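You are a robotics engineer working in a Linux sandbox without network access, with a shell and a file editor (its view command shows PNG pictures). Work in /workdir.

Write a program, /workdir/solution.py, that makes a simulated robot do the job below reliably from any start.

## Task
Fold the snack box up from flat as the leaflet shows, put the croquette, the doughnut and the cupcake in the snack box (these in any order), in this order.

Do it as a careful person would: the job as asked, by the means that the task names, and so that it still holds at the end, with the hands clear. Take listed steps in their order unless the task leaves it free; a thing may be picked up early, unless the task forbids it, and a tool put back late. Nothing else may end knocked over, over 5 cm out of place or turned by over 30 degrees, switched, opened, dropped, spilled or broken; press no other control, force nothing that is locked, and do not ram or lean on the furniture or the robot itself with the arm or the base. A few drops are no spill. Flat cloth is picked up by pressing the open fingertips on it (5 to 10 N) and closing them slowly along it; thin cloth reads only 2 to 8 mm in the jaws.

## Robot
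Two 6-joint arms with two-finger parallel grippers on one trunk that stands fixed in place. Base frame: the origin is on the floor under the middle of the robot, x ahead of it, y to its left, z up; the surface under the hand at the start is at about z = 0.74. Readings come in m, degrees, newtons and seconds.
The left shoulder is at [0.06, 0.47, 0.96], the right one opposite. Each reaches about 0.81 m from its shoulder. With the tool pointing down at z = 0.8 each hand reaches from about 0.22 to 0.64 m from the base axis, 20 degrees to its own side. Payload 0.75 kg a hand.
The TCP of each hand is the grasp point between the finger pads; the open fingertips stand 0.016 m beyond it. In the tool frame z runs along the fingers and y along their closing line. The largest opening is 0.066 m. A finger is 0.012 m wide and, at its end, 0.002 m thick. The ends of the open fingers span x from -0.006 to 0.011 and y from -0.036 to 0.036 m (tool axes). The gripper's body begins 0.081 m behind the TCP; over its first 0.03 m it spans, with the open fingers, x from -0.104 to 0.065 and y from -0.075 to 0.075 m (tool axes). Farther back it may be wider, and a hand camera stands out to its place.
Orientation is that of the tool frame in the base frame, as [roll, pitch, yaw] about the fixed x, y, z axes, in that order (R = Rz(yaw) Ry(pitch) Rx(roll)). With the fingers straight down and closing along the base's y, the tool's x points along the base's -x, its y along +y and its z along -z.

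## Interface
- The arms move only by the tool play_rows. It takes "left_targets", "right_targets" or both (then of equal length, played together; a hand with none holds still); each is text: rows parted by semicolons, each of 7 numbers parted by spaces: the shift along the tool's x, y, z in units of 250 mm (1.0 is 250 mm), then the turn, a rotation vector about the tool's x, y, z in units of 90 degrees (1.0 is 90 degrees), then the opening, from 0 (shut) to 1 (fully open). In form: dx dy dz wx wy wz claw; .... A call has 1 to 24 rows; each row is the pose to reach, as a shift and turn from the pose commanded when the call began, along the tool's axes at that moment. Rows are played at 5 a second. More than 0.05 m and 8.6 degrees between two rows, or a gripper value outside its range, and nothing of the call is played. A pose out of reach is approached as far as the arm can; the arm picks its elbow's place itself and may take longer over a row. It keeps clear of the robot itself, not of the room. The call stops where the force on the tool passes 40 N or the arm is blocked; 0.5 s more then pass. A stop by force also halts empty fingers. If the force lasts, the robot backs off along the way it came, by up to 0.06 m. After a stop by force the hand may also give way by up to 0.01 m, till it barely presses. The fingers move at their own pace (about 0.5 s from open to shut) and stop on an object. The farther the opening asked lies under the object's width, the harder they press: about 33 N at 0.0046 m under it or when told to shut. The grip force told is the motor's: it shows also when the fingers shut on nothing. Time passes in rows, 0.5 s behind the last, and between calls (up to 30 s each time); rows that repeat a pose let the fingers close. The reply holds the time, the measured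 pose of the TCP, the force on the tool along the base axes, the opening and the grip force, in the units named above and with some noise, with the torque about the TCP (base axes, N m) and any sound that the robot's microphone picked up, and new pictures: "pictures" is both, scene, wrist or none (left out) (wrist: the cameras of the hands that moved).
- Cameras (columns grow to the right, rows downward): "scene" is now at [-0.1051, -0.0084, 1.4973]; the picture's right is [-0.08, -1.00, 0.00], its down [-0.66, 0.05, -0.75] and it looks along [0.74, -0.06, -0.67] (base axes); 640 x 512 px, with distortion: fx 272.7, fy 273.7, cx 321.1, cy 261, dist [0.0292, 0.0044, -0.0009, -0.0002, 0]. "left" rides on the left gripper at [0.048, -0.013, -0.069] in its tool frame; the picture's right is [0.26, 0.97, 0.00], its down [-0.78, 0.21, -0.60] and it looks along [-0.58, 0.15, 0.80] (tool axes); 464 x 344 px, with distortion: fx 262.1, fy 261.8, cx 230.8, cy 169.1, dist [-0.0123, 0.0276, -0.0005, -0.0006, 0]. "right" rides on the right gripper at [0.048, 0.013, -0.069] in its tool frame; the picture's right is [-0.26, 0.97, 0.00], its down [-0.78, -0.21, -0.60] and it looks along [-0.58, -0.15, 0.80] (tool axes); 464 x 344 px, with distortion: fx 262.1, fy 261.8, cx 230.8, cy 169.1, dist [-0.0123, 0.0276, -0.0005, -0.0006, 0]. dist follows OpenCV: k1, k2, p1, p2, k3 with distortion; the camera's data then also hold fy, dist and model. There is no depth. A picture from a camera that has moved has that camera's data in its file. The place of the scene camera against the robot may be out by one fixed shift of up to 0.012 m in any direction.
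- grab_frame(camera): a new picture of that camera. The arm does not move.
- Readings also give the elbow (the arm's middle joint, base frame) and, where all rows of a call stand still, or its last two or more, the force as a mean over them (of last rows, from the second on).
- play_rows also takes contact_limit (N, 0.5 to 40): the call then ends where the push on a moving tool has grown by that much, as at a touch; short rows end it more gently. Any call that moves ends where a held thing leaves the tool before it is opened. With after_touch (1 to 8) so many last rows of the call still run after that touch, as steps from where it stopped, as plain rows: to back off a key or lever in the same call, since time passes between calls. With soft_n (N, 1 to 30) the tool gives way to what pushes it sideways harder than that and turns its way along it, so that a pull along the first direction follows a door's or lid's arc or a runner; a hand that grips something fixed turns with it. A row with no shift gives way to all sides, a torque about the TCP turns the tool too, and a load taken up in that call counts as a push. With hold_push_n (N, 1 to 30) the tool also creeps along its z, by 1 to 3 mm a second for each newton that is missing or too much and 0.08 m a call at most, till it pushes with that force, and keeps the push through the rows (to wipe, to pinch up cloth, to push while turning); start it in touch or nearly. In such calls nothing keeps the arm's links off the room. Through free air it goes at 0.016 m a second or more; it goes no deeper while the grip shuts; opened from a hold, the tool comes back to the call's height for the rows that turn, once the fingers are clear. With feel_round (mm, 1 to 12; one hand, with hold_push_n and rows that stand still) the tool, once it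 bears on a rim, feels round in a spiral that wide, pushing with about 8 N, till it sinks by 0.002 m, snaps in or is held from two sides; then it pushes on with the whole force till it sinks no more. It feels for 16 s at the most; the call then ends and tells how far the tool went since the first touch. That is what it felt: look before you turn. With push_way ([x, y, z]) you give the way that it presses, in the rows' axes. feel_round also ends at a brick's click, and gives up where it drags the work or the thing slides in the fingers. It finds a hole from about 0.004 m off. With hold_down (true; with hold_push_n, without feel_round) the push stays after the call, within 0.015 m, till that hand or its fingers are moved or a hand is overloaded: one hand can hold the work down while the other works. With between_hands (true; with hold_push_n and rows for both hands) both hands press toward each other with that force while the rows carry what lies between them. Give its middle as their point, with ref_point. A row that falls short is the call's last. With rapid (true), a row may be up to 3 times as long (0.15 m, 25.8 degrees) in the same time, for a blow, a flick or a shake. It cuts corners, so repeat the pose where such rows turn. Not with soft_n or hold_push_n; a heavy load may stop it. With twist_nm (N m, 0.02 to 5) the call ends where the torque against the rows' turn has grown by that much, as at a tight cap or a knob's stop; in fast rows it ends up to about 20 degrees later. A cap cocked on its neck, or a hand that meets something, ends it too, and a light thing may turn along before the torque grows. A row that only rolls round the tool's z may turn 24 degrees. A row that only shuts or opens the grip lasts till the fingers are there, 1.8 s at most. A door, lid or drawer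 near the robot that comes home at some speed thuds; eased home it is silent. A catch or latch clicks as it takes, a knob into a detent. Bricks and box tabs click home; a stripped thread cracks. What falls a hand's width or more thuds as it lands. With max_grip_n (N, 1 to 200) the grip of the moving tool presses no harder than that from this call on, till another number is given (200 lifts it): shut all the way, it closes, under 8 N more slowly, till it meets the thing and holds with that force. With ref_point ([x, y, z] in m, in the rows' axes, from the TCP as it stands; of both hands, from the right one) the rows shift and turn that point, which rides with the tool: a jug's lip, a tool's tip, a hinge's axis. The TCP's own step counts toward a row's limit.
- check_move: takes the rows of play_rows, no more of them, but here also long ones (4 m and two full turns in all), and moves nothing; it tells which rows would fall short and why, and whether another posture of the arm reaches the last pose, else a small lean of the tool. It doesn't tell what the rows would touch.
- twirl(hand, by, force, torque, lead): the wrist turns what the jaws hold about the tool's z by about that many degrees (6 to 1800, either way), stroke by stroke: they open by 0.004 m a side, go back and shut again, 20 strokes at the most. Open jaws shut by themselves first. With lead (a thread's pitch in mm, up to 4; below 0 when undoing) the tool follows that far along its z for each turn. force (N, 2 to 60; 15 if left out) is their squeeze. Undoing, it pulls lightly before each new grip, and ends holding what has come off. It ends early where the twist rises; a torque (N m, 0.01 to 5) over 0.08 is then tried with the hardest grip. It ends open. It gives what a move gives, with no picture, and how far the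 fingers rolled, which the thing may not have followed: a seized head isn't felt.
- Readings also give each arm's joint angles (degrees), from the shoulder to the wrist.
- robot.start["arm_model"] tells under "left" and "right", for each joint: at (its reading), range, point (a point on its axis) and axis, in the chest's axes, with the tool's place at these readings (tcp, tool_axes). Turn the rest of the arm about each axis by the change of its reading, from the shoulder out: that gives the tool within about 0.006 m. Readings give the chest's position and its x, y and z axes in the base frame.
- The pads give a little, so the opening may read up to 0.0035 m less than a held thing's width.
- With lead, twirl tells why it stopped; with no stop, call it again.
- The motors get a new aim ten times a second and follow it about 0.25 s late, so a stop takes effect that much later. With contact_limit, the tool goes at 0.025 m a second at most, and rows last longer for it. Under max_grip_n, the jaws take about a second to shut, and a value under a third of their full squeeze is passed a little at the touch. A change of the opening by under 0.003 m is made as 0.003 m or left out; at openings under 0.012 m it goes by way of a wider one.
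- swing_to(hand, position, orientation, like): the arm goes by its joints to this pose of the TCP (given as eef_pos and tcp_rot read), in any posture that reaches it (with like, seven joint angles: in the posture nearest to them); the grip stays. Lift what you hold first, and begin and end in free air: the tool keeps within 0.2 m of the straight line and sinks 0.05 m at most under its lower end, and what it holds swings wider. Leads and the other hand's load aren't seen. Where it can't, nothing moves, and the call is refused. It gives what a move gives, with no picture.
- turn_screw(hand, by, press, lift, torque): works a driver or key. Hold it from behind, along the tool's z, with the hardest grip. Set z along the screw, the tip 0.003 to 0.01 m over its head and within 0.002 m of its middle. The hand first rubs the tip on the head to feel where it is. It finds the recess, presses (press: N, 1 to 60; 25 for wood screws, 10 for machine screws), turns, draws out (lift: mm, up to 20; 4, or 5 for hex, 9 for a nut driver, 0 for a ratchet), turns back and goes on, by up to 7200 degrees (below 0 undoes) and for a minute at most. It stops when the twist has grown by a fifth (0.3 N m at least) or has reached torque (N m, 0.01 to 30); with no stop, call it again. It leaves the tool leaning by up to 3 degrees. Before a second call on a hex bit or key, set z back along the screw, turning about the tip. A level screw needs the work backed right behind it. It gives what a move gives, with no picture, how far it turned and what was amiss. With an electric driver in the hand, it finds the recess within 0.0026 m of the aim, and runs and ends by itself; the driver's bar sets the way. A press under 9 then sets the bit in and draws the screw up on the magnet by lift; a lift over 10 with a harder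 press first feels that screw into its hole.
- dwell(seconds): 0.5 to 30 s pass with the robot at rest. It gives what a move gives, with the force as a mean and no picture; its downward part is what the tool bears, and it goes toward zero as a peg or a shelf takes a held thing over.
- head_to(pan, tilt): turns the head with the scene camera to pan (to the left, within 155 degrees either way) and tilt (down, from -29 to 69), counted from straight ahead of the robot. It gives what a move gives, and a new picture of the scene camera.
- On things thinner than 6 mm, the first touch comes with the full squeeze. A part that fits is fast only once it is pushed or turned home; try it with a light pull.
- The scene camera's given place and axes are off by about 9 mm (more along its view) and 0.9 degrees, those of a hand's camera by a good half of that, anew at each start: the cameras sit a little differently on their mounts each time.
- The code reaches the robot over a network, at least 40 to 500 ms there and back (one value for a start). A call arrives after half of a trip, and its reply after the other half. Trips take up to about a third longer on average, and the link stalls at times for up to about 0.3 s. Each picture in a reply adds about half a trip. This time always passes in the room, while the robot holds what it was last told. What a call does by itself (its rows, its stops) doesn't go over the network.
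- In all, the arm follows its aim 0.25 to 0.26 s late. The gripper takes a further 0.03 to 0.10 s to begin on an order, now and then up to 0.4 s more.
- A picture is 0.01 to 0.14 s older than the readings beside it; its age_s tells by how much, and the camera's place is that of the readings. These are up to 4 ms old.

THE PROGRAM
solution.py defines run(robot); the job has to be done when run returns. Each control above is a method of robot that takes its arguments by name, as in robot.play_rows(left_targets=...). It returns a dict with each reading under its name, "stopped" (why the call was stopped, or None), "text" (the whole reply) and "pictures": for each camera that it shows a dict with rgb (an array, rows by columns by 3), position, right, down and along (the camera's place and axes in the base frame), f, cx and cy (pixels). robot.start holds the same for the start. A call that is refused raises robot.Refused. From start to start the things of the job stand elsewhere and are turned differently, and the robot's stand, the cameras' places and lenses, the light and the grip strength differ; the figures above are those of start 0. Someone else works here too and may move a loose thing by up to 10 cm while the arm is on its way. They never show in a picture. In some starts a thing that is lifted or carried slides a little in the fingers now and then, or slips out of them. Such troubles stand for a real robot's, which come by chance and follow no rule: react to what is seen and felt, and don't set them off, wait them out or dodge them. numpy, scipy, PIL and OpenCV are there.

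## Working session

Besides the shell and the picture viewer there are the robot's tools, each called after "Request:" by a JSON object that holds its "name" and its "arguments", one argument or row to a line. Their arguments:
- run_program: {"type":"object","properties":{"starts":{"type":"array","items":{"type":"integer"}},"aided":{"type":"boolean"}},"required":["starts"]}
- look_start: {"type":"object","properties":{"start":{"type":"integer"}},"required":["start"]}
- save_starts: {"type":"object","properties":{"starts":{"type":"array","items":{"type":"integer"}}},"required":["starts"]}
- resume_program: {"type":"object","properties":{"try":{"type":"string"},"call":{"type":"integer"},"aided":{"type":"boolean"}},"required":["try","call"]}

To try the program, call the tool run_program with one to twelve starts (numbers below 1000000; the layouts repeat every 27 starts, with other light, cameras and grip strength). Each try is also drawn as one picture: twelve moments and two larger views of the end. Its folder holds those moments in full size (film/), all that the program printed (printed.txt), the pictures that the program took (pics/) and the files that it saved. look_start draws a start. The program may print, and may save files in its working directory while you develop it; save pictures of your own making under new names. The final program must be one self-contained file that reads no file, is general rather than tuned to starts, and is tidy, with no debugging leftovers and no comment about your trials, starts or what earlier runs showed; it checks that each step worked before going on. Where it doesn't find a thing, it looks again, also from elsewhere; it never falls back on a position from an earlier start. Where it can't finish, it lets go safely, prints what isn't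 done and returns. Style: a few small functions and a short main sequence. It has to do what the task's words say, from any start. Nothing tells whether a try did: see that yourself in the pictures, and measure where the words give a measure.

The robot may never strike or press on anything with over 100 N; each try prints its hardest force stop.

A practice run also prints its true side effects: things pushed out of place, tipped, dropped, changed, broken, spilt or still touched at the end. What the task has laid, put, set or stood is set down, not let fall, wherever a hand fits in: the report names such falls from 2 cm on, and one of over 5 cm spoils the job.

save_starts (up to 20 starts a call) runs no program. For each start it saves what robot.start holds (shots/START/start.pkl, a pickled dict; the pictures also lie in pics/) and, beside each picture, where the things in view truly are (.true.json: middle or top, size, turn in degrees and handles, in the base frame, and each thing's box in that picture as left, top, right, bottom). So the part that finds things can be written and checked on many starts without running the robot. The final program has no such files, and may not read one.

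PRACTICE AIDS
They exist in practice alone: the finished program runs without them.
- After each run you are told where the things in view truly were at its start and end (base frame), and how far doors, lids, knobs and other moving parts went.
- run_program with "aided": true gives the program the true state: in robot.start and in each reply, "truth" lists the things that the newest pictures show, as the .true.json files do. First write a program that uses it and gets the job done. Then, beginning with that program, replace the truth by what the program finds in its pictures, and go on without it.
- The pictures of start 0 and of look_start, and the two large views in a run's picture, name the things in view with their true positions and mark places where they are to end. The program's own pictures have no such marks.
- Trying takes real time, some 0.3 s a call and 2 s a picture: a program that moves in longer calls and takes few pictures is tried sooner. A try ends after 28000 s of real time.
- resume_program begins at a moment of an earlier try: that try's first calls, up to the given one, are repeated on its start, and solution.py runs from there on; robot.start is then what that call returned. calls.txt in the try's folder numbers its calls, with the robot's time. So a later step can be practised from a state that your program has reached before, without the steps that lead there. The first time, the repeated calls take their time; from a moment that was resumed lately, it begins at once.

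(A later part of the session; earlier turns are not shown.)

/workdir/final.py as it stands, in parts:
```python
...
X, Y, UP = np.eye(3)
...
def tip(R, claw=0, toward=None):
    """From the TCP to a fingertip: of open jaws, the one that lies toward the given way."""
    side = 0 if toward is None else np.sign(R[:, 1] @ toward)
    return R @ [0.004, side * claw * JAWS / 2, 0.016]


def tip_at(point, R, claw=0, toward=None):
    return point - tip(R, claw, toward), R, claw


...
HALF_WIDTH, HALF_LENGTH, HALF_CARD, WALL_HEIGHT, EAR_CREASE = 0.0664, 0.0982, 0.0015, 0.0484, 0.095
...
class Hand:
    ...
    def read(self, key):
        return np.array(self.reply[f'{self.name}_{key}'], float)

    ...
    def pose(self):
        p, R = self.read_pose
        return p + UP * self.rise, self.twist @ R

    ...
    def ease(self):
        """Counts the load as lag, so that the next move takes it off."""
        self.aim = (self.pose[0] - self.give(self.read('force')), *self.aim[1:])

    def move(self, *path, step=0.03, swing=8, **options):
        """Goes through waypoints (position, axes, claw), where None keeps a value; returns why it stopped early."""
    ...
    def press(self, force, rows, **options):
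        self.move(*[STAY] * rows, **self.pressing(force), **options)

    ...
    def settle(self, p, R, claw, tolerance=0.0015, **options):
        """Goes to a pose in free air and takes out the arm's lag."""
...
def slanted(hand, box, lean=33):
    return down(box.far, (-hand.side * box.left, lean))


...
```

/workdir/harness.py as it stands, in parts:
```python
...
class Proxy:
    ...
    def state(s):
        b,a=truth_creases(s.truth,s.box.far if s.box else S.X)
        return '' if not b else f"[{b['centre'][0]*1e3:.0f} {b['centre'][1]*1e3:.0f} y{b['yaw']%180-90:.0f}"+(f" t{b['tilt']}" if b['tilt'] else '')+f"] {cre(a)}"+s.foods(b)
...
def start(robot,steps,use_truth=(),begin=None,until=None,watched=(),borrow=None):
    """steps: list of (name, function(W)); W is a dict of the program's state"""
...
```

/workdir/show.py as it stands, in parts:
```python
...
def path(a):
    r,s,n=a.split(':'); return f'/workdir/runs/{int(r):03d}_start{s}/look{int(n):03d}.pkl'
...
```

Request:
{"name": "run_program", "arguments": {
  "starts": [1070,1071,1072,1073,1074,1075,1076,1077,1078,1079,1080,1081]
}}

```text
start 1070: the program ran to its end; ended at 1041 s after 617 calls; force stops 0; side effects: none; picture: runs/102_start1070/film.png
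truly, at the start (base frame, m): snack box middle [0.484, 0.116, 0.741], turned -87.0 degrees; croquette middle [0.368, -0.198, 0.759], turned 84.0 degrees; snack box inside top [0.488, 0.116, 0.743], turned -87.0 degrees; doughnut middle [0.452, -0.208, 0.756], turned 84.0 degrees; cupcake middle [0.54, -0.218, 0.763], turned 84.0 degrees; cake tray middle [0.452, -0.208, 0.746], turned 84.0 degrees; snack box right inner wall middle [0.494, -0.06, 0.741], turned to 0.0 degrees (shut 90.0, open 0.0); snack box right front ear middle [0.402, -0.013, 0.741], turned to 0.0 degrees (shut 90.0, open 0.0); snack box right wall top middle [0.492, -0.034, 0.741], turned to 0.0 degrees (shut 90.0, open 0.0); snack box right outer wall middle [0.491, -0.006, 0.741], turned to 0.0 degrees (shut 90.0, open 0.0); snack box front wall middle [0.393, 0.111, 0.741], turned to 0.0 degrees (shut 90.0, open 0.0); snack box right back ear middle [0.58, -0.003, 0.741], turned to 0.0 degrees (shut 90.0, open 0.0); snack box left front ear middle [0.388, 0.235, 0.741], turned to 0.0 degrees (shut 90.0, open 0.0); snack box left outer wall middle [0.477, 0.238, 0.741], turned to 0.0 degrees (shut 90.0, open 0.0); snack box left wall top middle [0.476, 0.266, 0.741], turned to 0.0 degrees (shut 90.0, open 0.0); snack box back wall middle [0.575, 0.121, 0.741], turned to 0.0 degrees (shut 90.0, open 0.0)
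truly, at the end (base frame, m): snack box middle [0.398, 0.026, 0.741], turned 178.0 degrees; croquette middle [0.393, 0.023, 0.758], turned 88.0 degrees; snack box inside top [0.398, 0.022, 0.743], turned 178.0 degrees; doughnut middle [0.338, 0.026, 0.755], turned 48.0 degrees; cupcake middle [0.453, 0.03, 0.762], turned 52.0 degrees; cake tray middle [0.452, -0.208, 0.746], turned 84.0 degrees; snack box front wall middle [0.401, 0.093, 0.766], turned to 89.5 degrees (shut 90.0, open 0.0); snack box right wall top middle [0.303, 0.029, 0.79], turned to 83.0 degrees (shut 90.0, open 0.0); snack box back wall middle [0.396, -0.04, 0.766], turned to 90.7 degrees (shut 90.0, open 0.0); snack box right inner wall middle [0.307, 0.029, 0.767], turned to 96.1 degrees (shut 90.0, open 0.0); snack box right outer wall middle [0.3, 0.029, 0.766], turned to 89.4 degrees (shut 90.0, open 0.0); snack box left front ear middle [0.495, 0.06, 0.765], turned to 89.6 degrees (shut 90.0, open 0.0); snack box left wall top middle [0.493, 0.023, 0.79], turned to 87.6 degrees (shut 90.0, open 0.0)
truly, parts that move: snack box right inner wall turns from 90 (shut) to 0 (open) degrees: 0 at the start, 0 to 98.5 on the way, 96.1 at the end; snack box right front ear turns from 90 (shut) to 0 (open) degrees: 0 at the start, -17.7 to 146.1 on the way, 89.6 at the end; snack box right wall top turns from 90 (shut) to 0 (open) degrees: 0 at the start, -0.1 to 99.5 on the way, 83 at the end; snack box right outer wall turns from 90 (shut) to 0 (open) degrees: 0 at the start, 0 to 91.2 on the way, 89.4 at the end; snack box front wall turns from 90 (shut) to 0 (open) degrees: 0 at the start, 0 to 144.4 on the way, 89.5 at the end; snack box right back ear turns from 90 (shut) to 0 (open) degrees: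 0 at the start, 0 to 146.4 on the way, 89.6 at the end; snack box left front ear turns from 90 (shut) to 0 (open) degrees: 0 at the start, -17.7 to 141 on the way, 89.6 at the end; snack box left outer wall turns from 90 (shut) to 0 (open) degrees: 0 at the start, 0 to 90.7 on the way, 89.4 at the end
The box is folded and the food is in it.

start 1071: the program ran to its end; ended at 966 s after 638 calls; force stops 0; side effects: none; picture: runs/102_start1071/film.png
truly, at the start (base frame, m): snack box middle [0.419, 0.167, 0.741], turned 84.0 degrees; croquette middle [0.496, -0.311, 0.759], turned 173.0 degrees; snack box inside top [0.415, 0.168, 0.743], turned 84.0 degrees; doughnut middle [0.506, -0.227, 0.756], turned 173.0 degrees; cupcake middle [0.516, -0.14, 0.763], turned 173.0 degrees; snack box back wall middle [0.329, 0.176, 0.741], turned to 0.0 degrees (shut 90.0, open 0.0); snack box left back ear middle [0.318, 0.052, 0.741], turned to 0.0 degrees (shut 90.0, open 0.0); snack box left outer wall middle [0.407, 0.045, 0.741], turned to 0.0 degrees (shut 90.0, open 0.0); snack box left wall top middle [0.405, 0.018, 0.741], turned to 0.0 degrees (shut 90.0, open 0.0); snack box left inner wall middle [0.402, -0.009, 0.741], turned to 0.0 degrees (shut 90.0, open 0.0); snack box right back ear middle [0.343, 0.3, 0.741], turned to 0.0 degrees (shut 90.0, open 0.0); snack box front wall middle [0.51, 0.158, 0.741], turned to 0.0 degrees (shut 90.0, open 0.0); snack box left front ear middle [0.496, 0.035, 0.741], turned to 0.0 degrees (shut 90.0, open 0.0); snack box right outer wall middle [0.431, 0.289, 0.741], turned to 0.0 degrees (shut 90.0, open 0.0); snack box right wall top middle [0.434, 0.316, 0.741], turned to 0.0 degrees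 (shut 90.0, open 0.0); cake tray middle [0.506, -0.227, 0.746], turned 173.0 degrees
truly, at the end (base frame, m): snack box middle [0.395, 0.013, 0.741], turned -2.0 degrees; croquette middle [0.388, 0.011, 0.758], turned -93.0 degrees; snack box inside top [0.395, 0.017, 0.743], turned -2.0 degrees; doughnut middle [0.452, 0.007, 0.755], turned 145.0 degrees; cupcake middle [0.337, 0.016, 0.762], turned 130.0 degrees; cake tray middle [0.506, -0.227, 0.746], turned 173.0 degrees; snack box back wall middle [0.397, 0.08, 0.766], turned to 89.5 degrees (shut 90.0, open 0.0); snack box front wall middle [0.392, -0.053, 0.766], turned to 90.2 degrees (shut 90.0, open 0.0); snack box left wall top middle [0.3, 0.017, 0.79], turned to 80.8 degrees (shut 90.0, open 0.0); snack box left inner wall middle [0.303, 0.017, 0.767], turned to 98.2 degrees (shut 90.0, open 0.0); snack box left outer wall middle [0.296, 0.017, 0.766], turned to 89.5 degrees (shut 90.0, open 0.0); snack box right wall top middle [0.49, 0.009, 0.79], turned to 84.0 degrees (shut 90.0, open 0.0)
truly, parts that move: snack box back wall turns from 90 (shut) to 0 (open) degrees: 0 at the start, 0 to 144 on the way, 89.5 at the end; snack box left back ear turns from 90 (shut) to 0 (open) degrees: 0 at the start, -16.4 to 135.4 on the way, 89.6 at the end; snack box left outer wall turns from 90 (shut) to 0 (open) degrees: 0 at the start, 0 to 90.9 on the way, 89.5 at the end; snack box left wall top turns from 90 (shut) to 0 (open) degrees: 0 at the start, -0.1 to 98.6 on the way, 80.8 at the end; snack box left inner wall turns from 90 (shut) to 0 (open) degrees: 0 at the start, 0 to 110 on the way, 98.2 at the end; snack box right back ear turns from 90 (shut) to 0 (open) degrees: 0 at the start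, -16.4 to 137.7 on the way, 89.6 at the end; snack box front wall turns from 90 (shut) to 0 (open) degrees: 0 at the start, 0 to 128.6 on the way, 90.2 at the end; snack box left front ear turns from 90 (shut) to 0 (open) degrees: 0 at the start, 0 to 154.8 on the way, 89.6 at the end
The box is folded and the food is in it.

start 1072: the program ran to its end; ended at 994 s after 631 calls; force stops 0; side effects: none; picture: runs/102_start1072/film.png
truly, at the start (base frame, m): snack box middle [0.494, 0.197, 0.741], turned -80.0 degrees; croquette middle [0.455, -0.187, 0.759], turned 33.0 degrees; snack box inside top [0.498, 0.197, 0.743], turned -80.0 degrees; doughnut middle [0.501, -0.258, 0.756], turned 33.0 degrees; cupcake middle [0.549, -0.332, 0.763], turned 33.0 degrees; snack box front wall middle [0.404, 0.181, 0.741], turned to 0.0 degrees (shut 90.0, open 0.0); snack box right front ear middle [0.427, 0.059, 0.741], turned to 0.0 degrees (shut 90.0, open 0.0); snack box left front ear middle [0.385, 0.304, 0.741], turned to 0.0 degrees (shut 90.0, open 0.0); snack box right outer wall middle [0.514, 0.076, 0.741], turned to 0.0 degrees (shut 90.0, open 0.0); snack box left outer wall middle [0.473, 0.317, 0.741], turned to 0.0 degrees (shut 90.0, open 0.0); snack box right wall top middle [0.519, 0.049, 0.741], turned to 0.0 degrees (shut 90.0, open 0.0); cake tray middle [0.501, -0.258, 0.746], turned 33.0 degrees; snack box left wall top middle [0.468, 0.344, 0.741], turned to 0.0 degrees (shut 90.0, open 0.0); snack box right inner wall middle [0.524, 0.023, 0.741], turned to 0.0 degrees (shut 90.0, open 0.0); snack box back wall middle [0.583, 0.212, 0.741], turned to 0.0 degrees (shut 90.0, open 0.0); snack box left inner wall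 middle [0.464, 0.371, 0.741], turned to 0.0 degrees (shut 90.0, open 0.0)
truly, at the end (base frame, m): snack box middle [0.385, 0.043, 0.741], turned 180.0 degrees; croquette middle [0.381, 0.041, 0.758], turned 90.0 degrees; snack box inside top [0.385, 0.039, 0.743], turned 180.0 degrees; doughnut middle [0.435, 0.047, 0.755], turned 7.0 degrees; cupcake middle [0.328, 0.041, 0.762], turned 15.0 degrees; cake tray middle [0.501, -0.259, 0.746], turned 33.0 degrees; snack box front wall middle [0.385, 0.109, 0.766], turned to 89.5 degrees (shut 90.0, open 0.0); snack box right wall top middle [0.29, 0.043, 0.79], turned to 80.1 degrees (shut 90.0, open 0.0); snack box right inner wall middle [0.293, 0.043, 0.767], turned to 98.9 degrees (shut 90.0, open 0.0); snack box right outer wall middle [0.286, 0.043, 0.766], turned to 89.5 degrees (shut 90.0, open 0.0); snack box left wall top middle [0.48, 0.042, 0.79], turned to 83.5 degrees (shut 90.0, open 0.0); snack box back wall middle [0.384, -0.024, 0.766], turned to 90.2 degrees (shut 90.0, open 0.0); snack box left inner wall middle [0.476, 0.042, 0.767], turned to 95.6 degrees (shut 90.0, open 0.0); snack box left outer wall middle [0.483, 0.042, 0.766], turned to 89.4 degrees (shut 90.0, open 0.0)
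truly, parts that move: snack box front wall turns from 90 (shut) to 0 (open) degrees: 0 at the start, 0 to 143.8 on the way, 89.5 at the end; snack box right front ear turns from 90 (shut) to 0 (open) degrees: 0 at the start, -16.1 to 147.9 on the way, 89.6 at the end; snack box left front ear turns from 90 (shut) to 0 (open) degrees: 0 at the start, -16.1 to 143.7 on the way, 89.6 at the end; snack box right outer wall turns from 90 (shut) to 0 (open) degrees: 0 at the start, 0 to 91.2 on the way, 89.5 at the end; snack box left outer wall turns from 90 (shut) to 0 (open) degrees: 0 at the start, 0 to 90.7 on the way, 89.4 at the end; snack box right wall top turns from 90 (shut) to 0 (open) degrees: 0 at the start, -0.1 to 99.7 on the way, 80.1 at the end; snack box left wall top turns from 90 (shut) to 0 (open) degrees: 0 at the start, -0.1 to 99.6 on the way, 83.5 at the end; snack box right inner wall turns from 90 (shut) to 0 (open) degrees: 0 at the start, 0 to 110.1 on the way, 98.9 at the end
The box is folded and the food is in it.

start 1073: the program ran to its end; ended at 1115 s after 718 calls; force stops 0; side effects: none; picture: runs/102_start1073/film.png
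truly, at the start (base frame, m): snack box middle [0.471, 0.186, 0.741], turned -76.0 degrees; croquette middle [0.548, -0.37, 0.759], turned -170.0 degrees; snack box inside top [0.475, 0.187, 0.743], turned -76.0 degrees; doughnut middle [0.533, -0.287, 0.756], turned -170.0 degrees; cupcake middle [0.517, -0.2, 0.763], turned -170.0 degrees; snack box right front ear middle [0.413, 0.044, 0.741], turned to 0.0 degrees (shut 90.0, open 0.0); snack box front wall middle [0.383, 0.165, 0.741], turned to 0.0 degrees (shut 90.0, open 0.0); snack box right outer wall middle [0.499, 0.067, 0.741], turned to 0.0 degrees (shut 90.0, open 0.0); snack box right wall top middle [0.506, 0.04, 0.741], turned to 0.0 degrees (shut 90.0, open 0.0); snack box right inner wall middle [0.512, 0.014, 0.741], turned to 0.0 degrees (shut 90.0, open 0.0); snack box left front ear middle [0.355, 0.286, 0.741], turned to 0.0 degrees (shut 90.0, open 0.0); cake tray middle [0.533, -0.287, 0.746], turned -170.0 degrees; snack box left outer wall middle [0.442, 0.305, 0.741], turned to 0.0 degrees (shut 90.0, open 0.0); snack box right back ear middle [0.587, 0.086, 0.741], turned to 0.0 degrees (shut 90.0, open 0.0); snack box back wall middle [0.559, 0.207, 0.741], turned to 0.0 degrees (shut 90.0, open 0.0); snack box left wall top middle [0.436, 0.332, 0.741], turned to 0.0 degrees (shut 90.0, open 0.0)
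truly, at the end (base frame, m): snack box middle [0.384, 0.037, 0.741], turned 179.0 degrees; croquette middle [0.375, 0.031, 0.758], turned -89.0 degrees; snack box inside top [0.384, 0.033, 0.743], turned 179.0 degrees; doughnut middle [0.438, 0.032, 0.755], turned 170.0 degrees; cupcake middle [0.326, 0.036, 0.762], turned 158.0 degrees; cake tray middle [0.532, -0.287, 0.746], turned -170.0 degrees; snack box front wall middle [0.385, 0.104, 0.766], turned to 89.5 degrees (shut 90.0, open 0.0); snack box right wall top middle [0.289, 0.038, 0.789], turned to 93.4 degrees (shut 90.0, open 0.0); snack box left front ear middle [0.479, 0.073, 0.765], turned to 89.6 degrees (shut 90.0, open 0.0); snack box right inner wall middle [0.292, 0.038, 0.766], turned to 85.7 degrees (shut 90.0, open 0.0); snack box right outer wall middle [0.285, 0.038, 0.766], turned to 89.4 degrees (shut 90.0, open 0.0); snack box back wall middle [0.383, -0.03, 0.766], turned to 89.6 degrees (shut 90.0, open 0.0); snack box left wall top middle [0.479, 0.035, 0.789], turned to 90.9 degrees (shut 90.0, open 0.0); snack box left inner wall middle [0.475, 0.036, 0.766], turned to 88.3 degrees (shut 90.0, open 0.0); snack box left outer wall middle [0.482, 0.035, 0.766], turned to 89.4 degrees (shut 90.0, open 0.0)
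truly, parts that move: snack box right front ear turns from 90 (shut) to 0 (open) degrees: 0 at the start, -15.5 to 143.9 on the way, 89.6 at the end; snack box front wall turns from 90 (shut) to 0 (open) degrees: 0 at the start, 0 to 143.7 on the way, 89.5 at the end; snack box right outer wall turns from 90 (shut) to 0 (open) degrees: 0 at the start, 0 to 91.4 on the way, 89.4 at the end; snack box right wall top turns from 90 (shut) to 0 (open) degrees: 0 at the start, -0.1 to 99 on the way, 93.4 at the end; snack box right inner wall turns from 90 (shut) to 0 (open) degrees: 0 at the start, 0 to 100.5 on the way, 85.7 at the end; snack box left front ear turns from 90 (shut) to 0 (open) degrees: 0 at the start, -15.5 to 140.3 on the way, 89.6 at the end; snack box left outer wall turns from 90 (shut) to 0 (open) degrees: 0 at the start, 0 to 90.6 on the way, 89.4 at the end; snack box right back ear turns from 90 (shut) to 0 (open) degrees: 0 at the start, 0 to 159.8 on the way, 89.6 at the end
The box is folded and the food is in it.

start 1074: the program ran to its end; ended at 947 s after 610 calls; force stops 1, the hardest at 45 N; side effects: none; picture: runs/102_start1074/film.png
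truly, at the start (base frame, m): snack box middle [0.321, 0.117, 0.741], turned 101.0 degrees; croquette middle [0.298, -0.375, 0.759], turned 146.0 degrees; snack box inside top [0.318, 0.116, 0.743], turned 101.0 degrees; doughnut middle [0.346, -0.305, 0.756], turned 146.0 degrees; cupcake middle [0.396, -0.233, 0.763], turned 146.0 degrees; snack box left outer wall middle [0.345, -0.003, 0.741], turned to 0.0 degrees (shut 90.0, open 0.0); snack box left wall top middle [0.351, -0.03, 0.741], turned to 0.0 degrees (shut 90.0, open 0.0); snack box left inner wall middle [0.356, -0.056, 0.741], turned to 0.0 degrees (shut 90.0, open 0.0); snack box left front ear middle [0.433, 0.013, 0.741], turned to 0.0 degrees (shut 90.0, open 0.0); snack box left back ear middle [0.258, -0.022, 0.741], turned to 0.0 degrees (shut 90.0, open 0.0); snack box front wall middle [0.41, 0.135, 0.741], turned to 0.0 degrees (shut 90.0, open 0.0); cake tray middle [0.346, -0.305, 0.746], turned 146.0 degrees; snack box back wall middle [0.233, 0.1, 0.741], turned to 0.0 degrees (shut 90.0, open 0.0); snack box right outer wall middle [0.298, 0.237, 0.741], turned to 0.0 degrees (shut 90.0, open 0.0); snack box right front ear middle [0.385, 0.257, 0.741], turned to 0.0 degrees (shut 90.0, open 0.0); snack box right back ear middle [0.21, 0.222, 0.741], turned to 0.0 degrees (shut 90.0, open 0.0)
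truly, at the end (base frame, m): snack box middle [0.409, 0.017, 0.741], turned -5.0 degrees; croquette middle [0.405, 0.017, 0.758], turned -96.0 degrees; snack box inside top [0.409, 0.021, 0.743], turned -5.0 degrees; doughnut middle [0.464, 0.019, 0.755], turned 114.0 degrees; cupcake middle [0.348, 0.021, 0.762], turned 105.0 degrees; cake tray middle [0.346, -0.305, 0.746], turned 146.0 degrees; snack box back wall middle [0.415, 0.083, 0.766], turned to 89.5 degrees (shut 90.0, open 0.0); snack box front wall middle [0.402, -0.049, 0.766], turned to 90.7 degrees (shut 90.0, open 0.0); snack box left wall top middle [0.314, 0.026, 0.79], turned to 89.4 degrees (shut 90.0, open 0.0); snack box left outer wall middle [0.311, 0.026, 0.766], turned to 89.4 degrees (shut 90.0, open 0.0); snack box left inner wall middle [0.318, 0.026, 0.766], turned to 89.8 degrees (shut 90.0, open 0.0)
truly, parts that move: snack box left outer wall turns from 90 (shut) to 0 (open) degrees: 0 at the start, -3.2 to 90.7 on the way, 89.4 at the end; snack box left wall top turns from 90 (shut) to 0 (open) degrees: 0 at the start, -0.1 to 99.4 on the way, 89.4 at the end; snack box left inner wall turns from 90 (shut) to 0 (open) degrees: 0 at the start, 0 to 99.6 on the way, 89.8 at the end; snack box left front ear turns from 90 (shut) to 0 (open) degrees: 0 at the start, 0 to 145.6 on the way, 89.6 at the end; snack box left back ear turns from 90 (shut) to 0 (open) degrees: 0 at the start, -17.9 to 145 on the way, 89.5 at the end; snack box front wall turns from 90 (shut) to 0 (open) degrees: 0 at the start, 0 to 128.6 on the way, 90.7 at the end; snack box back wall turns from 90 (shut) to 0 (open) degrees: 0 at the start, 0 to 144.5 on the way, 89.5 at the end; snack box right outer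 wall turns from 90 (shut) to 0 (open) degrees: 0 at the start, 0 to 90.7 on the way, 89.5 at the end
The box is folded and the food is in it.

start 1075: the program ran to its end; ended at 966 s after 595 calls; force stops 0; side effects: none; picture: runs/102_start1075/film.png
truly, at the start (base frame, m): snack box middle [0.453, 0.175, 0.741], turned 97.0 degrees; croquette middle [0.428, -0.378, 0.759], turned 144.0 degrees; snack box inside top [0.449, 0.174, 0.743], turned 97.0 degrees; doughnut middle [0.479, -0.31, 0.756], turned 144.0 degrees; cupcake middle [0.531, -0.239, 0.763], turned 144.0 degrees; snack box left back ear middle [0.381, 0.04, 0.741], turned to 0.0 degrees (shut 90.0, open 0.0); cake tray middle [0.479, -0.31, 0.746], turned 144.0 degrees; snack box back wall middle [0.363, 0.163, 0.741], turned to 0.0 degrees (shut 90.0, open 0.0); snack box left outer wall middle [0.469, 0.054, 0.741], turned to 0.0 degrees (shut 90.0, open 0.0); snack box left wall top middle [0.473, 0.026, 0.741], turned to 0.0 degrees (shut 90.0, open 0.0); snack box left inner wall middle [0.476, 0.0, 0.741], turned to 0.0 degrees (shut 90.0, open 0.0); snack box right back ear middle [0.349, 0.287, 0.741], turned to 0.0 degrees (shut 90.0, open 0.0); snack box left front ear middle [0.558, 0.063, 0.741], turned to 0.0 degrees (shut 90.0, open 0.0); snack box right outer wall middle [0.437, 0.296, 0.741], turned to 0.0 degrees (shut 90.0, open 0.0); snack box front wall middle [0.543, 0.187, 0.741], turned to 0.0 degrees (shut 90.0, open 0.0); snack box right wall top middle [0.434, 0.324, 0.741], turned to 0.0 degrees (shut 90.0, open 0.0)
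truly, at the end (base frame, m): snack box middle [0.393, 0.023, 0.741], turned 0.0 degrees; croquette middle [0.391, 0.021, 0.758], turned -89.0 degrees; snack box inside top [0.393, 0.027, 0.743], turned 0.0 degrees; doughnut middle [0.337, 0.023, 0.755], turned 124.0 degrees; cupcake middle [0.45, 0.027, 0.762], turned 118.0 degrees; cake tray middle [0.479, -0.31, 0.746], turned 144.0 degrees; snack box back wall middle [0.393, 0.09, 0.766], turned to 89.5 degrees (shut 90.0, open 0.0); snack box front wall middle [0.393, -0.043, 0.766], turned to 90.4 degrees (shut 90.0, open 0.0); snack box left wall top middle [0.298, 0.023, 0.79], turned to 81.1 degrees (shut 90.0, open 0.0); snack box left inner wall middle [0.302, 0.023, 0.767], turned to 98.0 degrees (shut 90.0, open 0.0); snack box left outer wall middle [0.295, 0.023, 0.766], turned to 89.5 degrees (shut 90.0, open 0.0); snack box right wall top middle [0.489, 0.023, 0.789], turned to 93.5 degrees (shut 90.0, open 0.0); snack box right inner wall middle [0.485, 0.023, 0.766], turned to 85.7 degrees (shut 90.0, open 0.0); snack box right outer wall middle [0.492, 0.023, 0.766], turned to 89.4 degrees (shut 90.0, open 0.0)
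truly, parts that move: snack box left back ear turns from 90 (shut) to 0 (open) degrees: 0 at the start, -16 to 135.9 on the way, 89.6 at the end; snack box back wall turns from 90 (shut) to 0 (open) degrees: 0 at the start, 0 to 143.8 on the way, 89.5 at the end; snack box left outer wall turns from 90 (shut) to 0 (open) degrees: 0 at the start, 0 to 90.7 on the way, 89.5 at the end; snack box left wall top turns from 90 (shut) to 0 (open) degrees: 0 at the start, 0 to 99.4 on the way, 81.1 at the end; snack box left inner wall turns from 90 (shut) to 0 (open) degrees: 0 at the start, 0 to 105.7 on the way, 98 at the end; snack box right back ear turns from 90 (shut) to 0 (open) degrees: 0 at the start, -16 to 145.3 on the way, 89.6 at the end; snack box left front ear turns from 90 (shut) to 0 (open) degrees: 0 at the start, 0 to 143.6 on the way, 89.6 at the end; snack box right outer wall turns from 90 (shut) to 0 (open) degrees: 0 at the start, 0 to 90.7 on the way, 89.4 at the end
The box is folded and the food is in it.

start 1076: the program ran to its end; ended at 971 s after 634 calls; force stops 0; side effects: none; picture: runs/102_start1076/film.png
truly, at the start (base frame, m): snack box middle [0.42, 0.091, 0.741], turned -50.0 degrees; croquette middle [0.521, -0.26, 0.759], turned 100.0 degrees; snack box inside top [0.423, 0.094, 0.743], turned -50.0 degrees; doughnut middle [0.605, -0.245, 0.756], turned 100.0 degrees; cupcake middle [0.691, -0.231, 0.763], turned 100.0 degrees; snack box left front ear middle [0.272, 0.13, 0.741], turned to 0.0 degrees (shut 90.0, open 0.0); snack box left outer wall middle [0.342, 0.186, 0.741], turned to 0.0 degrees (shut 90.0, open 0.0); snack box left wall top middle [0.324, 0.207, 0.741], turned to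 0.0 degrees (shut 90.0, open 0.0); snack box front wall middle [0.35, 0.033, 0.741], turned to 0.0 degrees (shut 90.0, open 0.0); snack box right front ear middle [0.431, -0.061, 0.741], turned to 0.0 degrees (shut 90.0, open 0.0); snack box left inner wall middle [0.307, 0.227, 0.741], turned to 0.0 degrees (shut 90.0, open 0.0); snack box left back ear middle [0.409, 0.244, 0.741], turned to 0.0 degrees (shut 90.0, open 0.0); snack box back wall middle [0.49, 0.149, 0.741], turned to 0.0 degrees (shut 90.0, open 0.0); snack box right inner wall middle [0.533, -0.045, 0.741], turned to 0.0 degrees (shut 90.0, open 0.0); snack box right wall top middle [0.516, -0.024, 0.741], turned to 0.0 degrees (shut 90.0, open 0.0); snack box right outer wall middle [0.498, -0.003, 0.741], turned to 0.0 degrees (shut 90.0, open 0.0)
truly, at the end (base frame, m): snack box middle [0.391, 0.029, 0.741], turned 180.0 degrees; croquette middle [0.392, 0.027, 0.758], turned 88.0 degrees; snack box inside top [0.391, 0.025, 0.743], turned 180.0 degrees; doughnut middle [0.341, 0.03, 0.755], turned 76.0 degrees; cupcake middle [0.45, 0.019, 0.762], turned 77.0 degrees; snack box front wall middle [0.391, 0.096, 0.766], turned to 89.5 degrees (shut 90.0, open 0.0); cake tray middle [0.605, -0.245, 0.746], turned 100.0 degrees; snack box right wall top middle [0.296, 0.03, 0.789], turned to 93.1 degrees (shut 90.0, open 0.0); snack box left front ear middle [0.486, 0.066, 0.765], turned to 89.6 degrees (shut 90.0, open 0.0); snack box right inner wall middle [0.3, 0.03, 0.766], turned to 86.1 degrees (shut 90.0, open 0.0); snack box right outer wall middle [0.292, 0.03, 0.766], turned to 89.4 degrees (shut 90.0, open 0.0); snack box back wall middle [0.391, -0.037, 0.766], turned to 90.6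 degrees (shut 90.0, open 0.0); snack box left wall top middle [0.486, 0.029, 0.79], turned to 79.6 degrees (shut 90.0, open 0.0); snack box left inner wall middle [0.482, 0.029, 0.767], turned to 99.4 degrees (shut 90.0, open 0.0); snack box left outer wall middle [0.489, 0.029, 0.766], turned to 89.5 degrees (shut 90.0, open 0.0)
truly, parts that move: snack box left front ear turns from 90 (shut) to 0 (open) degrees: 0 at the start, -17.9 to 134.6 on the way, 89.6 at the end; snack box left outer wall turns from 90 (shut) to 0 (open) degrees: 0 at the start, 0 to 90.7 on the way, 89.5 at the end; snack box left wall top turns from 90 (shut) to 0 (open) degrees: 0 at the start, 0 to 99.7 on the way, 79.6 at the end; snack box front wall turns from 90 (shut) to 0 (open) degrees: 0 at the start, 0 to 144.5 on the way, 89.5 at the end; snack box right front ear turns from 90 (shut) to 0 (open) degrees: 0 at the start, -17.9 to 137.1 on the way, 89.6 at the end; snack box left inner wall turns from 90 (shut) to 0 (open) degrees: 0 at the start, 0 to 109.9 on the way, 99.4 at the end; snack box left back ear turns from 90 (shut) to 0 (open) degrees: 0 at the start, 0 to 160.8 on the way, 89.6 at the end; snack box back wall turns from 90 (shut) to 0 (open) degrees: 0 at the start, 0 to 128.9 on the way, 90.6 at the end
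The box is folded and the food is in it.

start 1077: the program ran to its end; ended at 976 s after 643 calls; force stops 0; side effects: none; picture: runs/102_start1077/film.png
truly, at the start (base frame, m): snack box middle [0.353, 0.184, 0.741], turned -140.0 degrees; croquette middle [0.393, -0.202, 0.759], turned -20.0 degrees; snack box inside top [0.356, 0.181, 0.743], turned -140.0 degrees; doughnut middle [0.364, -0.282, 0.756], turned -20.0 degrees; cupcake middle [0.334, -0.365, 0.763], turned -20.0 degrees; cake tray middle [0.364, -0.282, 0.746], turned -20.0 degrees; snack box right outer wall middle [0.259, 0.105, 0.741], turned to 0.0 degrees (shut 90.0, open 0.0); snack box right back ear middle [0.315, 0.035, 0.741], turned to 0.0 degrees (shut 90.0, open 0.0); snack box back wall middle [0.411, 0.114, 0.741], turned to 0.0 degrees (shut 90.0, open 0.0); snack box right wall top middle [0.238, 0.087, 0.741], turned to 0.0 degrees (shut 90.0, open 0.0); snack box right inner wall middle [0.217, 0.07, 0.741], turned to 0.0 degrees (shut 90.0, open 0.0); snack box right front ear middle [0.2, 0.172, 0.741], turned to 0.0 degrees (shut 90.0, open 0.0); snack box front wall middle [0.295, 0.253, 0.741], turned to 0.0 degrees (shut 90.0, open 0.0); snack box left outer wall middle [0.447, 0.262, 0.741], turned to 0.0 degrees (shut 90.0, open 0.0); snack box left back ear middle [0.506, 0.195, 0.741], turned to 0.0 degrees (shut 90.0, open 0.0); snack box left wall top middle [0.468, 0.28, 0.741], turned to 0.0 degrees (shut 90.0, open 0.0)
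truly, at the end (base frame, m): snack box middle [0.401, 0.025, 0.741], turned 177.0 degrees; croquette middle [0.397, 0.018, 0.758], turned 87.0 degrees; snack box inside top [0.401, 0.021, 0.743], turned 177.0 degrees; doughnut middle [0.342, 0.022, 0.755], turned -51.0 degrees; cupcake middle [0.459, 0.03, 0.762], turned -48.0 degrees; cake tray middle [0.364, -0.282, 0.746], turned -20.0 degrees; snack box front wall middle [0.404, 0.091, 0.766], turned to 89.5 degrees (shut 90.0, open 0.0); snack box right wall top middle [0.306, 0.029, 0.79], turned to 90.4 degrees (shut 90.0, open 0.0); snack box back wall middle [0.398, -0.041, 0.766], turned to 90.6 degrees (shut 90.0, open 0.0); snack box right inner wall middle [0.31, 0.029, 0.766], turned to 88.7 degrees (shut 90.0, open 0.0); snack box right outer wall middle [0.303, 0.029, 0.766], turned to 89.4 degrees (shut 90.0, open 0.0); snack box left front ear middle [0.498, 0.057, 0.765], turned to 89.6 degrees (shut 90.0, open 0.0); snack box left wall top middle [0.496, 0.02, 0.79], turned to 89.3 degrees (shut 90.0, open 0.0); snack box left inner wall middle [0.492, 0.02, 0.766], turned to 89.9 degrees (shut 90.0, open 0.0)
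truly, parts that move: snack box right outer wall turns from 90 (shut) to 0 (open) degrees: 0 at the start, 0 to 90.7 on the way, 89.4 at the end; snack box right back ear turns from 90 (shut) to 0 (open) degrees: 0 at the start, 0 to 141.3 on the way, 89.6 at the end; snack box back wall turns from 90 (shut) to 0 (open) degrees: 0 at the start, 0 to 126.9 on the way, 90.6 at the end; snack box right wall top turns from 90 (shut) to 0 (open) degrees: 0 at the start, -0.1 to 99.5 on the way, 90.4 at the end; snack box right inner wall turns from 90 (shut) to 0 (open) degrees: 0 at the start, 0 to 110.3 on the way, 88.7 at the end; snack box right front ear turns from 90 (shut) to 0 (open) degrees: 0 at the start, -18.4 to 138.2 on the way, 89.6 at the end; snack box front wall turns from 90 (shut) to 0 (open) degrees: 0 at the start, 0 to 144.7 on the way, 89.5 at the end; snack box left outer wall turns from 90 (shut) to 0 (open) degrees: 0 at the start, 0 to 90.6 on the way, 89.4 at the end
The box is folded and the food is in it.

start 1078: the program ran to its end; ended at 1001 s after 659 calls; force stops 0; side effects: none; picture: runs/102_start1078/film.png
truly, at the start (base frame, m): snack box middle [0.375, 0.037, 0.741], turned -108.0 degrees; croquette middle [0.38, -0.447, 0.759], turned -164.0 degrees; snack box inside top [0.379, 0.036, 0.743], turned -108.0 degrees; doughnut middle [0.358, -0.365, 0.756], turned -164.0 degrees; cupcake middle [0.334, -0.28, 0.763], turned -164.0 degrees; snack box right front ear middle [0.251, -0.052, 0.741], turned to 0.0 degrees (shut 90.0, open 0.0); snack box right outer wall middle [0.336, -0.079, 0.741], turned to 0.0 degrees (shut 90.0, open 0.0); snack box right wall top middle [0.328, -0.105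, 0.741], turned to 0.0 degrees (shut 90.0, open 0.0); snack box front wall middle [0.289, 0.066, 0.741], turned to 0.0 degrees (shut 90.0, open 0.0); snack box right inner wall middle [0.319, -0.13, 0.741], turned to 0.0 degrees (shut 90.0, open 0.0); snack box right back ear middle [0.421, -0.109, 0.741], turned to 0.0 degrees (shut 90.0, open 0.0); snack box back wall middle [0.461, 0.008, 0.741], turned to 0.0 degrees (shut 90.0, open 0.0); cake tray middle [0.358, -0.365, 0.746], turned -164.0 degrees; snack box left front ear middle [0.33, 0.183, 0.741], turned to 0.0 degrees (shut 90.0, open 0.0); snack box left outer wall middle [0.414, 0.153, 0.741], turned to 0.0 degrees (shut 90.0, open 0.0); snack box left wall top middle [0.423, 0.179, 0.741], turned to 0.0 degrees (shut 90.0, open 0.0)
truly, at the end (base frame, m): snack box middle [0.393, 0.028, 0.741], turned 178.0 degrees; croquette middle [0.395, 0.03, 0.758], turned -92.0 degrees; snack box inside top [0.393, 0.024, 0.743], turned 178.0 degrees; doughnut middle [0.449, 0.029, 0.755], turned 175.0 degrees; cupcake middle [0.337, 0.025, 0.762], turned 161.0 degrees; cake tray middle [0.357, -0.365, 0.746], turned -164.0 degrees; snack box front wall middle [0.395, 0.095, 0.766], turned to 89.5 degrees (shut 90.0, open 0.0); snack box right wall top middle [0.298, 0.031, 0.79], turned to 83.6 degrees (shut 90.0, open 0.0); snack box back wall middle [0.391, -0.038, 0.766], turned to 90.3 degrees (shut 90.0, open 0.0); snack box right inner wall middle [0.302, 0.031, 0.767], turned to 95.5 degrees (shut 90.0, open 0.0); snack box right outer wall middle [0.295, 0.031, 0.766], turned to 89.4 degrees (shut 90.0, open 0.0); snack box left front ear middle [0.489, 0.063, 0.765], turned to 89.6 degrees (shut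 90.0, open 0.0); snack box left wall top middle [0.488, 0.025, 0.79], turned to 88.1 degrees (shut 90.0, open 0.0); snack box left inner wall middle [0.485, 0.026, 0.766], turned to 91.1 degrees (shut 90.0, open 0.0); snack box left outer wall middle [0.492, 0.025, 0.766], turned to 89.4 degrees (shut 90.0, open 0.0)
truly, parts that move: snack box right front ear turns from 90 (shut) to 0 (open) degrees: 0 at the start, -10.6 to 137.1 on the way, 89.5 at the end; snack box right outer wall turns from 90 (shut) to 0 (open) degrees: 0 at the start, 0 to 91.7 on the way, 89.4 at the end; snack box right wall top turns from 90 (shut) to 0 (open) degrees: 0 at the start, -0.1 to 98.4 on the way, 83.6 at the end; snack box front wall turns from 90 (shut) to 0 (open) degrees: 0 at the start, 0 to 141.5 on the way, 89.5 at the end; snack box right inner wall turns from 90 (shut) to 0 (open) degrees: 0 at the start, 0 to 109.7 on the way, 95.5 at the end; snack box right back ear turns from 90 (shut) to 0 (open) degrees: 0 at the start, 0 to 158.1 on the way, 89.6 at the end; snack box back wall turns from 90 (shut) to 0 (open) degrees: 0 at the start, 0 to 129.5 on the way, 90.3 at the end; snack box left front ear turns from 90 (shut) to 0 (open) degrees: 0 at the start, -10.6 to 144.1 on the way, 89.6 at the end
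The box is folded and the food is in it.

start 1079: the program ran to its end; ended at 1014 s after 600 calls; force stops 0; side effects: none; picture: runs/102_start1079/film.png
truly, at the start (base frame, m): snack box middle [0.445, 0.152, 0.741], turned 80.0 degrees; croquette middle [0.403, -0.337, 0.759], turned 81.0 degrees; snack box inside top [0.441, 0.153, 0.743], turned 80.0 degrees; doughnut middle [0.487, -0.35, 0.756], turned 81.0 degrees; cupcake middle [0.573, -0.364, 0.763], turned 81.0 degrees; cake tray middle [0.487, -0.35, 0.746], turned 81.0 degrees; snack box left back ear middle [0.334, 0.046, 0.741], turned to 0.0 degrees (shut 90.0, open 0.0); snack box left wall top middle [0.417, 0.005, 0.741], turned to 0.0 degrees (shut 90.0, open 0.0); snack box left outer wall middle [0.422, 0.032, 0.741], turned to 0.0 degrees (shut 90.0, open 0.0); snack box left inner wall middle [0.413, -0.022, 0.741], turned to 0.0 degrees (shut 90.0, open 0.0); snack box back wall middle [0.356, 0.169, 0.741], turned to 0.0 degrees (shut 90.0, open 0.0); snack box left front ear middle [0.51, 0.014, 0.741], turned to 0.0 degrees (shut 90.0, open 0.0); snack box front wall middle [0.534, 0.136, 0.741], turned to 0.0 degrees (shut 90.0, open 0.0); snack box right back ear middle [0.38, 0.291, 0.741], turned to 0.0 degrees (shut 90.0, open 0.0); snack box right outer wall middle [0.467, 0.273, 0.741], turned to 0.0 degrees (shut 90.0, open 0.0)
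truly, at the end (base frame, m): snack box middle [0.39, 0.036, 0.741], turned -1.0 degrees; croquette middle [0.388, 0.041, 0.758], turned 88.0 degrees; snack box inside top [0.39, 0.04, 0.743], turned -1.0 degrees; doughnut middle [0.336, 0.033, 0.755], turned 64.0 degrees; cupcake middle [0.454, 0.045, 0.762], turned 71.0 degrees; cake tray middle [0.486, -0.351, 0.746], turned 81.0 degrees; snack box back wall middle [0.392, 0.103, 0.766], turned to 89.5 degrees (shut 90.0, open 0.0); snack box left wall top middle [0.295, 0.039, 0.789], turned to 92.3 degrees (shut 90.0, open 0.0); snack box left inner wall middle [0.299, 0.039, 0.766], turned to 86.8 degrees (shut 90.0, open 0.0); snack box left outer wall middle [0.292, 0.039, 0.766], turned to 89.4 degrees (shut 90.0, open 0.0); snack box front wall middle [0.389, -0.03, 0.766], turned to 90.4 degrees (shut 90.0, open 0.0); snack box right wall top middle [0.486, 0.034, 0.79], turned to 89.3 degrees (shut 90.0, open 0.0); snack box right inner wall middle [0.482, 0.034, 0.766], turned to 89.9 degrees (shut 90.0, open 0.0); snack box right outer wall middle [0.489, 0.034, 0.766], turned to 89.4 degrees (shut 90.0, open 0.0)
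truly, parts that move: snack box left back ear turns from 90 (shut) to 0 (open) degrees: 0 at the start, -16.1 to 139 on the way, 89.6 at the end; snack box left wall top turns from 90 (shut) to 0 (open) degrees: 0 at the start, -0.1 to 98.9 on the way, 92.3 at the end; snack box left outer wall turns from 90 (shut) to 0 (open) degrees: 0 at the start, 0 to 90.8 on the way, 89.4 at the end; snack box left inner wall turns from 90 (shut) to 0 (open) degrees: 0 at the start, 0 to 100.5 on the way, 86.8 at the end; snack box back wall turns from 90 (shut) to 0 (open) degrees: 0 at the start, 0 to 143.8 on the way, 89.5 at the end; snack box left front ear turns from 90 (shut) to 0 (open) degrees: 0 at the start, 0 to 141.1 on the way, 89.6 at the end; snack box front wall turns from 90 (shut) to 0 (open) degrees: 0 at the start, 0 to 122.9 on the way, 90.4 at the end; snack box right back ear turns from 90 (shut) to 0 (open) degrees: 0 at the start, -16.1 to 135.5 on the way, 89.6 at the end
The box is folded and the food is in it.

start 1080: the program ran to its end; ended at 1087 s after 655 calls; force stops 0; side effects: none; picture: runs/102_start1080/film.png
truly, at the start (base frame, m): snack box middle [0.482, 0.097, 0.741], turned -136.0 degrees; croquette middle [0.579, -0.261, 0.759], turned -73.0 degrees; snack box inside top [0.485, 0.094, 0.743], turned -136.0 degrees; doughnut middle [0.498, -0.286, 0.756], turned -73.0 degrees; cupcake middle [0.413, -0.312, 0.763], turned -73.0 degrees; cake tray middle [0.498, -0.286, 0.746], turned -73.0 degrees; snack box right front ear middle [0.33, 0.075, 0.741], turned to 0.0 degrees (shut 90.0, open 0.0); snack box right outer wall middle [0.394, 0.012, 0.741], turned to 0.0 degrees (shut 90.0, open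 0.0); snack box right wall top middle [0.374, -0.007, 0.741], turned to 0.0 degrees (shut 90.0, open 0.0); snack box right inner wall middle [0.355, -0.026, 0.741], turned to 0.0 degrees (shut 90.0, open 0.0); snack box front wall middle [0.419, 0.162, 0.741], turned to 0.0 degrees (shut 90.0, open 0.0); snack box right back ear middle [0.455, -0.054, 0.741], turned to 0.0 degrees (shut 90.0, open 0.0); snack box back wall middle [0.545, 0.032, 0.741], turned to 0.0 degrees (shut 90.0, open 0.0); snack box left front ear middle [0.509, 0.248, 0.741], turned to 0.0 degrees (shut 90.0, open 0.0); snack box left outer wall middle [0.57, 0.182, 0.741], turned to 0.0 degrees (shut 90.0, open 0.0); snack box left wall top middle [0.59, 0.201, 0.741], turned to 0.0 degrees (shut 90.0, open 0.0)
truly, at the end (base frame, m): snack box middle [0.394, 0.033, 0.741], turned 177.0 degrees; croquette middle [0.387, 0.029, 0.758], turned -94.0 degrees; snack box inside top [0.393, 0.029, 0.743], turned 177.0 degrees; doughnut middle [0.446, 0.03, 0.755], turned -99.0 degrees; cupcake middle [0.338, 0.035, 0.762], turned -106.0 degrees; cake tray middle [0.497, -0.286, 0.746], turned -73.0 degrees; snack box front wall middle [0.397, 0.099, 0.766], turned to 89.5 degrees (shut 90.0, open 0.0); snack box right wall top middle [0.299, 0.038, 0.79], turned to 89.4 degrees (shut 90.0, open 0.0); snack box right inner wall middle [0.302, 0.038, 0.766], turned to 89.7 degrees (shut 90.0, open 0.0); snack box right outer wall middle [0.295, 0.038, 0.766], turned to 89.4 degrees (shut 90.0, open 0.0); snack box back wall middle [0.39, -0.034, 0.766], turned to 89.3 degrees (shut 90.0, open 0.0); snack box left front ear middle [0.491, 0.065, 0.765], turned to 89.6 degrees (shut 90.0, open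 0.0); snack box left wall top middle [0.489, 0.028, 0.79], turned to 84.9 degrees (shut 90.0, open 0.0); snack box left inner wall middle [0.485, 0.028, 0.767], turned to 94.2 degrees (shut 90.0, open 0.0); snack box left outer wall middle [0.492, 0.028, 0.766], turned to 89.4 degrees (shut 90.0, open 0.0)
truly, parts that move: snack box right front ear turns from 90 (shut) to 0 (open) degrees: 0 at the start, -16.3 to 146.4 on the way, 89.5 at the end; snack box right outer wall turns from 90 (shut) to 0 (open) degrees: 0 at the start, -5.4 to 91.1 on the way, 89.4 at the end; snack box right wall top turns from 90 (shut) to 0 (open) degrees: 0 at the start, -0.1 to 99 on the way, 89.4 at the end; snack box right inner wall turns from 90 (shut) to 0 (open) degrees: 0 at the start, 0 to 105.7 on the way, 89.7 at the end; snack box front wall turns from 90 (shut) to 0 (open) degrees: 0 at the start, 0 to 143.9 on the way, 89.5 at the end; snack box right back ear turns from 90 (shut) to 0 (open) degrees: 0 at the start, 0 to 157.5 on the way, 89.6 at the end; snack box back wall turns from 90 (shut) to 0 (open) degrees: 0 at the start, 0 to 128.8 on the way, 89.3 at the end; snack box left front ear turns from 90 (shut) to 0 (open) degrees: 0 at the start, -16.3 to 146 on the way, 89.6 at the end
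The box is folded and the food is in it.

start 1081: the program ran to its end; ended at 1146 s after 692 calls; force stops 0; side effects: none; picture: runs/102_start1081/film.png
truly, at the start (base frame, m): snack box middle [0.386, 0.157, 0.741], turned -69.0 degrees; croquette middle [0.473, -0.162, 0.759], turned -86.0 degrees; snack box inside top [0.39, 0.158, 0.743], turned -69.0 degrees; doughnut middle [0.388, -0.167, 0.756], turned -86.0 degrees; cupcake middle [0.3, -0.174, 0.763], turned -86.0 degrees; snack box front wall middle [0.302, 0.124, 0.741], turned to 0.0 degrees (shut 90.0, open 0.0); snack box right front ear middle [0.347, 0.009, 0.741], turned to 0.0 degrees (shut 90.0, open 0.0); snack box left front ear middle [0.258, 0.241, 0.741], turned to 0.0 degrees (shut 90.0, open 0.0); cake tray middle [0.388, -0.167, 0.746], turned -86.0 degrees; snack box right outer wall middle [0.43, 0.043, 0.741], turned to 0.0 degrees (shut 90.0, open 0.0); snack box left outer wall middle [0.342, 0.271, 0.741], turned to 0.0 degrees (shut 90.0, open 0.0); snack box back wall middle [0.471, 0.189, 0.741], turned to 0.0 degrees (shut 90.0, open 0.0); snack box right wall top middle [0.44, 0.017, 0.741], turned to 0.0 degrees (shut 90.0, open 0.0); snack box left wall top middle [0.333, 0.297, 0.741], turned to 0.0 degrees (shut 90.0, open 0.0); snack box right inner wall middle [0.45, -0.008, 0.741], turned to 0.0 degrees (shut 90.0, open 0.0); snack box left inner wall middle [0.323, 0.322, 0.741], turned to 0.0 degrees (shut 90.0, open 0.0)
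truly, at the end (base frame, m): snack box middle [0.388, 0.038, 0.741], turned 178.0 degrees; croquette middle [0.385, 0.041, 0.758], turned -92.0 degrees; snack box inside top [0.388, 0.034, 0.743], turned 178.0 degrees; doughnut middle [0.332, 0.038, 0.755], turned -146.0 degrees; cupcake middle [0.445, 0.042, 0.762], turned -134.0 degrees; cake tray middle [0.388, -0.167, 0.746], turned -86.0 degrees; snack box front wall middle [0.39, 0.105, 0.766], turned to 89.5 degrees (shut 90.0, open 0.0); snack box right wall top middle [0.293, 0.041, 0.79], turned to 86.2 degrees (shut 90.0, open 0.0); snack box right inner wall middle [0.297, 0.041, 0.766], turned to 92.9 degrees (shut 90.0, open 0.0); snack box right outer wall middle [0.29, 0.041, 0.766], turned to 89.4 degrees (shut 90.0, open 0.0); snack box left front ear middle [0.485, 0.073, 0.765], turned to 89.6 degrees (shut 90.0, open 0.0); snack box back wall middle [0.386, -0.028, 0.766], turned to 90.3 degrees (shut 90.0, open 0.0); snack box left wall top middle [0.484, 0.035, 0.79], turned to 88.0 degrees (shut 90.0, open 0.0); snack box leaflet middle [0.682, 0.183, 0.873], turned -89.0 degrees; snack box left inner wall middle [0.48, 0.036, 0.766], turned to 91.1 degrees (shut 90.0, open 0.0); snack box left outer wall middle [0.487, 0.035, 0.766], turned to 89.4 degrees (shut 90.0, open 0.0)
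truly, parts that move: snack box front wall turns from 90 (shut) to 0 (open) degrees: 0 at the start, 0 to 146.7 on the way, 89.5 at the end; snack box right front ear turns from 90 (shut) to 0 (open) degrees: 0 at the start, -23.6 to 152.7 on the way, 89.6 at the end; snack box left front ear turns from 90 (shut) to 0 (open) degrees: 0 at the start, -23.6 to 131.3 on the way, 89.6 at the end; snack box right outer wall turns from 90 (shut) to 0 (open) degrees: 0 at the start, 0 to 91.4 on the way, 89.4 at the end; snack box left outer wall turns from 90 (shut) to 0 (open) degrees: 0 at the start, -0.1 to 90.8 on the way, 89.4 at the end; snack box back wall turns from 90 (shut) to 0 (open) degrees: 0 at the start, 0 to 127.1 on the way, 90.3 at the end; snack box right wall top turns from 90 (shut) to 0 (open) degrees: 0 at the start, -0.1 to 99.5 on the way, 86.2 at the end; snack box left wall top turns from 90 (shut) to 0 (open) degrees: 0 at the start, -0.1 to 99.5 on the way, 88 at the end
The box is folded and the food is in it.
```

```bash
cd /workdir; cp -r src src_102; for s in 1070 1071 1072 1075 1076 1078; do echo $s; grep -n 'hold_push_n[^,]*24' runs/102_start$s/calls.txt | cut -c1-110; done; grep -A3 -B3 'hold_push_n[^,]*24' runs/102_start1072/calls.txt | cut -c1-260 | head -8
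```

```text
1070
1071
1072
1075
1076
1078
```

```bash
cd /workdir && sed -n '400,403p' runs/102_start1072/calls.txt | cut -c1-300; grep -c . runs/102_start1072/calls.txt; grep -n "24" runs/102_start1072/calls.txt | grep -i "push" | cut -c1-200 | head
```

```text
400 650.2 s play_rows
401 651.6 s play_rows
402 652.8 s play_rows
403 654.0 s play_rows
631
```

```bash
cd /workdir && cat > exp_press.py <<'EOF'
import sys; sys.path.insert(0,'/workdir')
import harness as H, final as S, numpy as np
from final import *
def test(W):
    P,box=W['robot'],W['box']
    hand=W['R'] if W['R'].pose[0][2]>W['L'].pose[0][2] else W['L']
    end=hand.side*box.left
    for inward,force in ((0.017,17),(0.017,24)):
        p,R,claw=tip_at(box.centre+end*(HALF_LENGTH-inward)+UP*0.06,slanted(hand,box,45))
        hand.move((p+UP*0.03,R,claw)); hand.settle(p,R,claw)
        a=hand.pose[0]+tip(hand.pose[1])-box.centre; hand.press(force,8); b=hand.pose[0]+tip(hand.pose[1])-box.centre
        P.p('press',force,(a*1e3).round(),(b*1e3).round(),hand.read('force').round(),P.state()[:70])
        hand.ease(); hand.move((p+UP*0.04,R,None),step=0.015)
        P.p('   after',P.state()[:70])
STEPS=[('roll1',None),('test',test),('roll2',None),('test2',test)]
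def run(robot): H.start(robot,STEPS,begin='test',until='test')
EOF
cp exp_press.py solution.py
```

```text
(no output)
```

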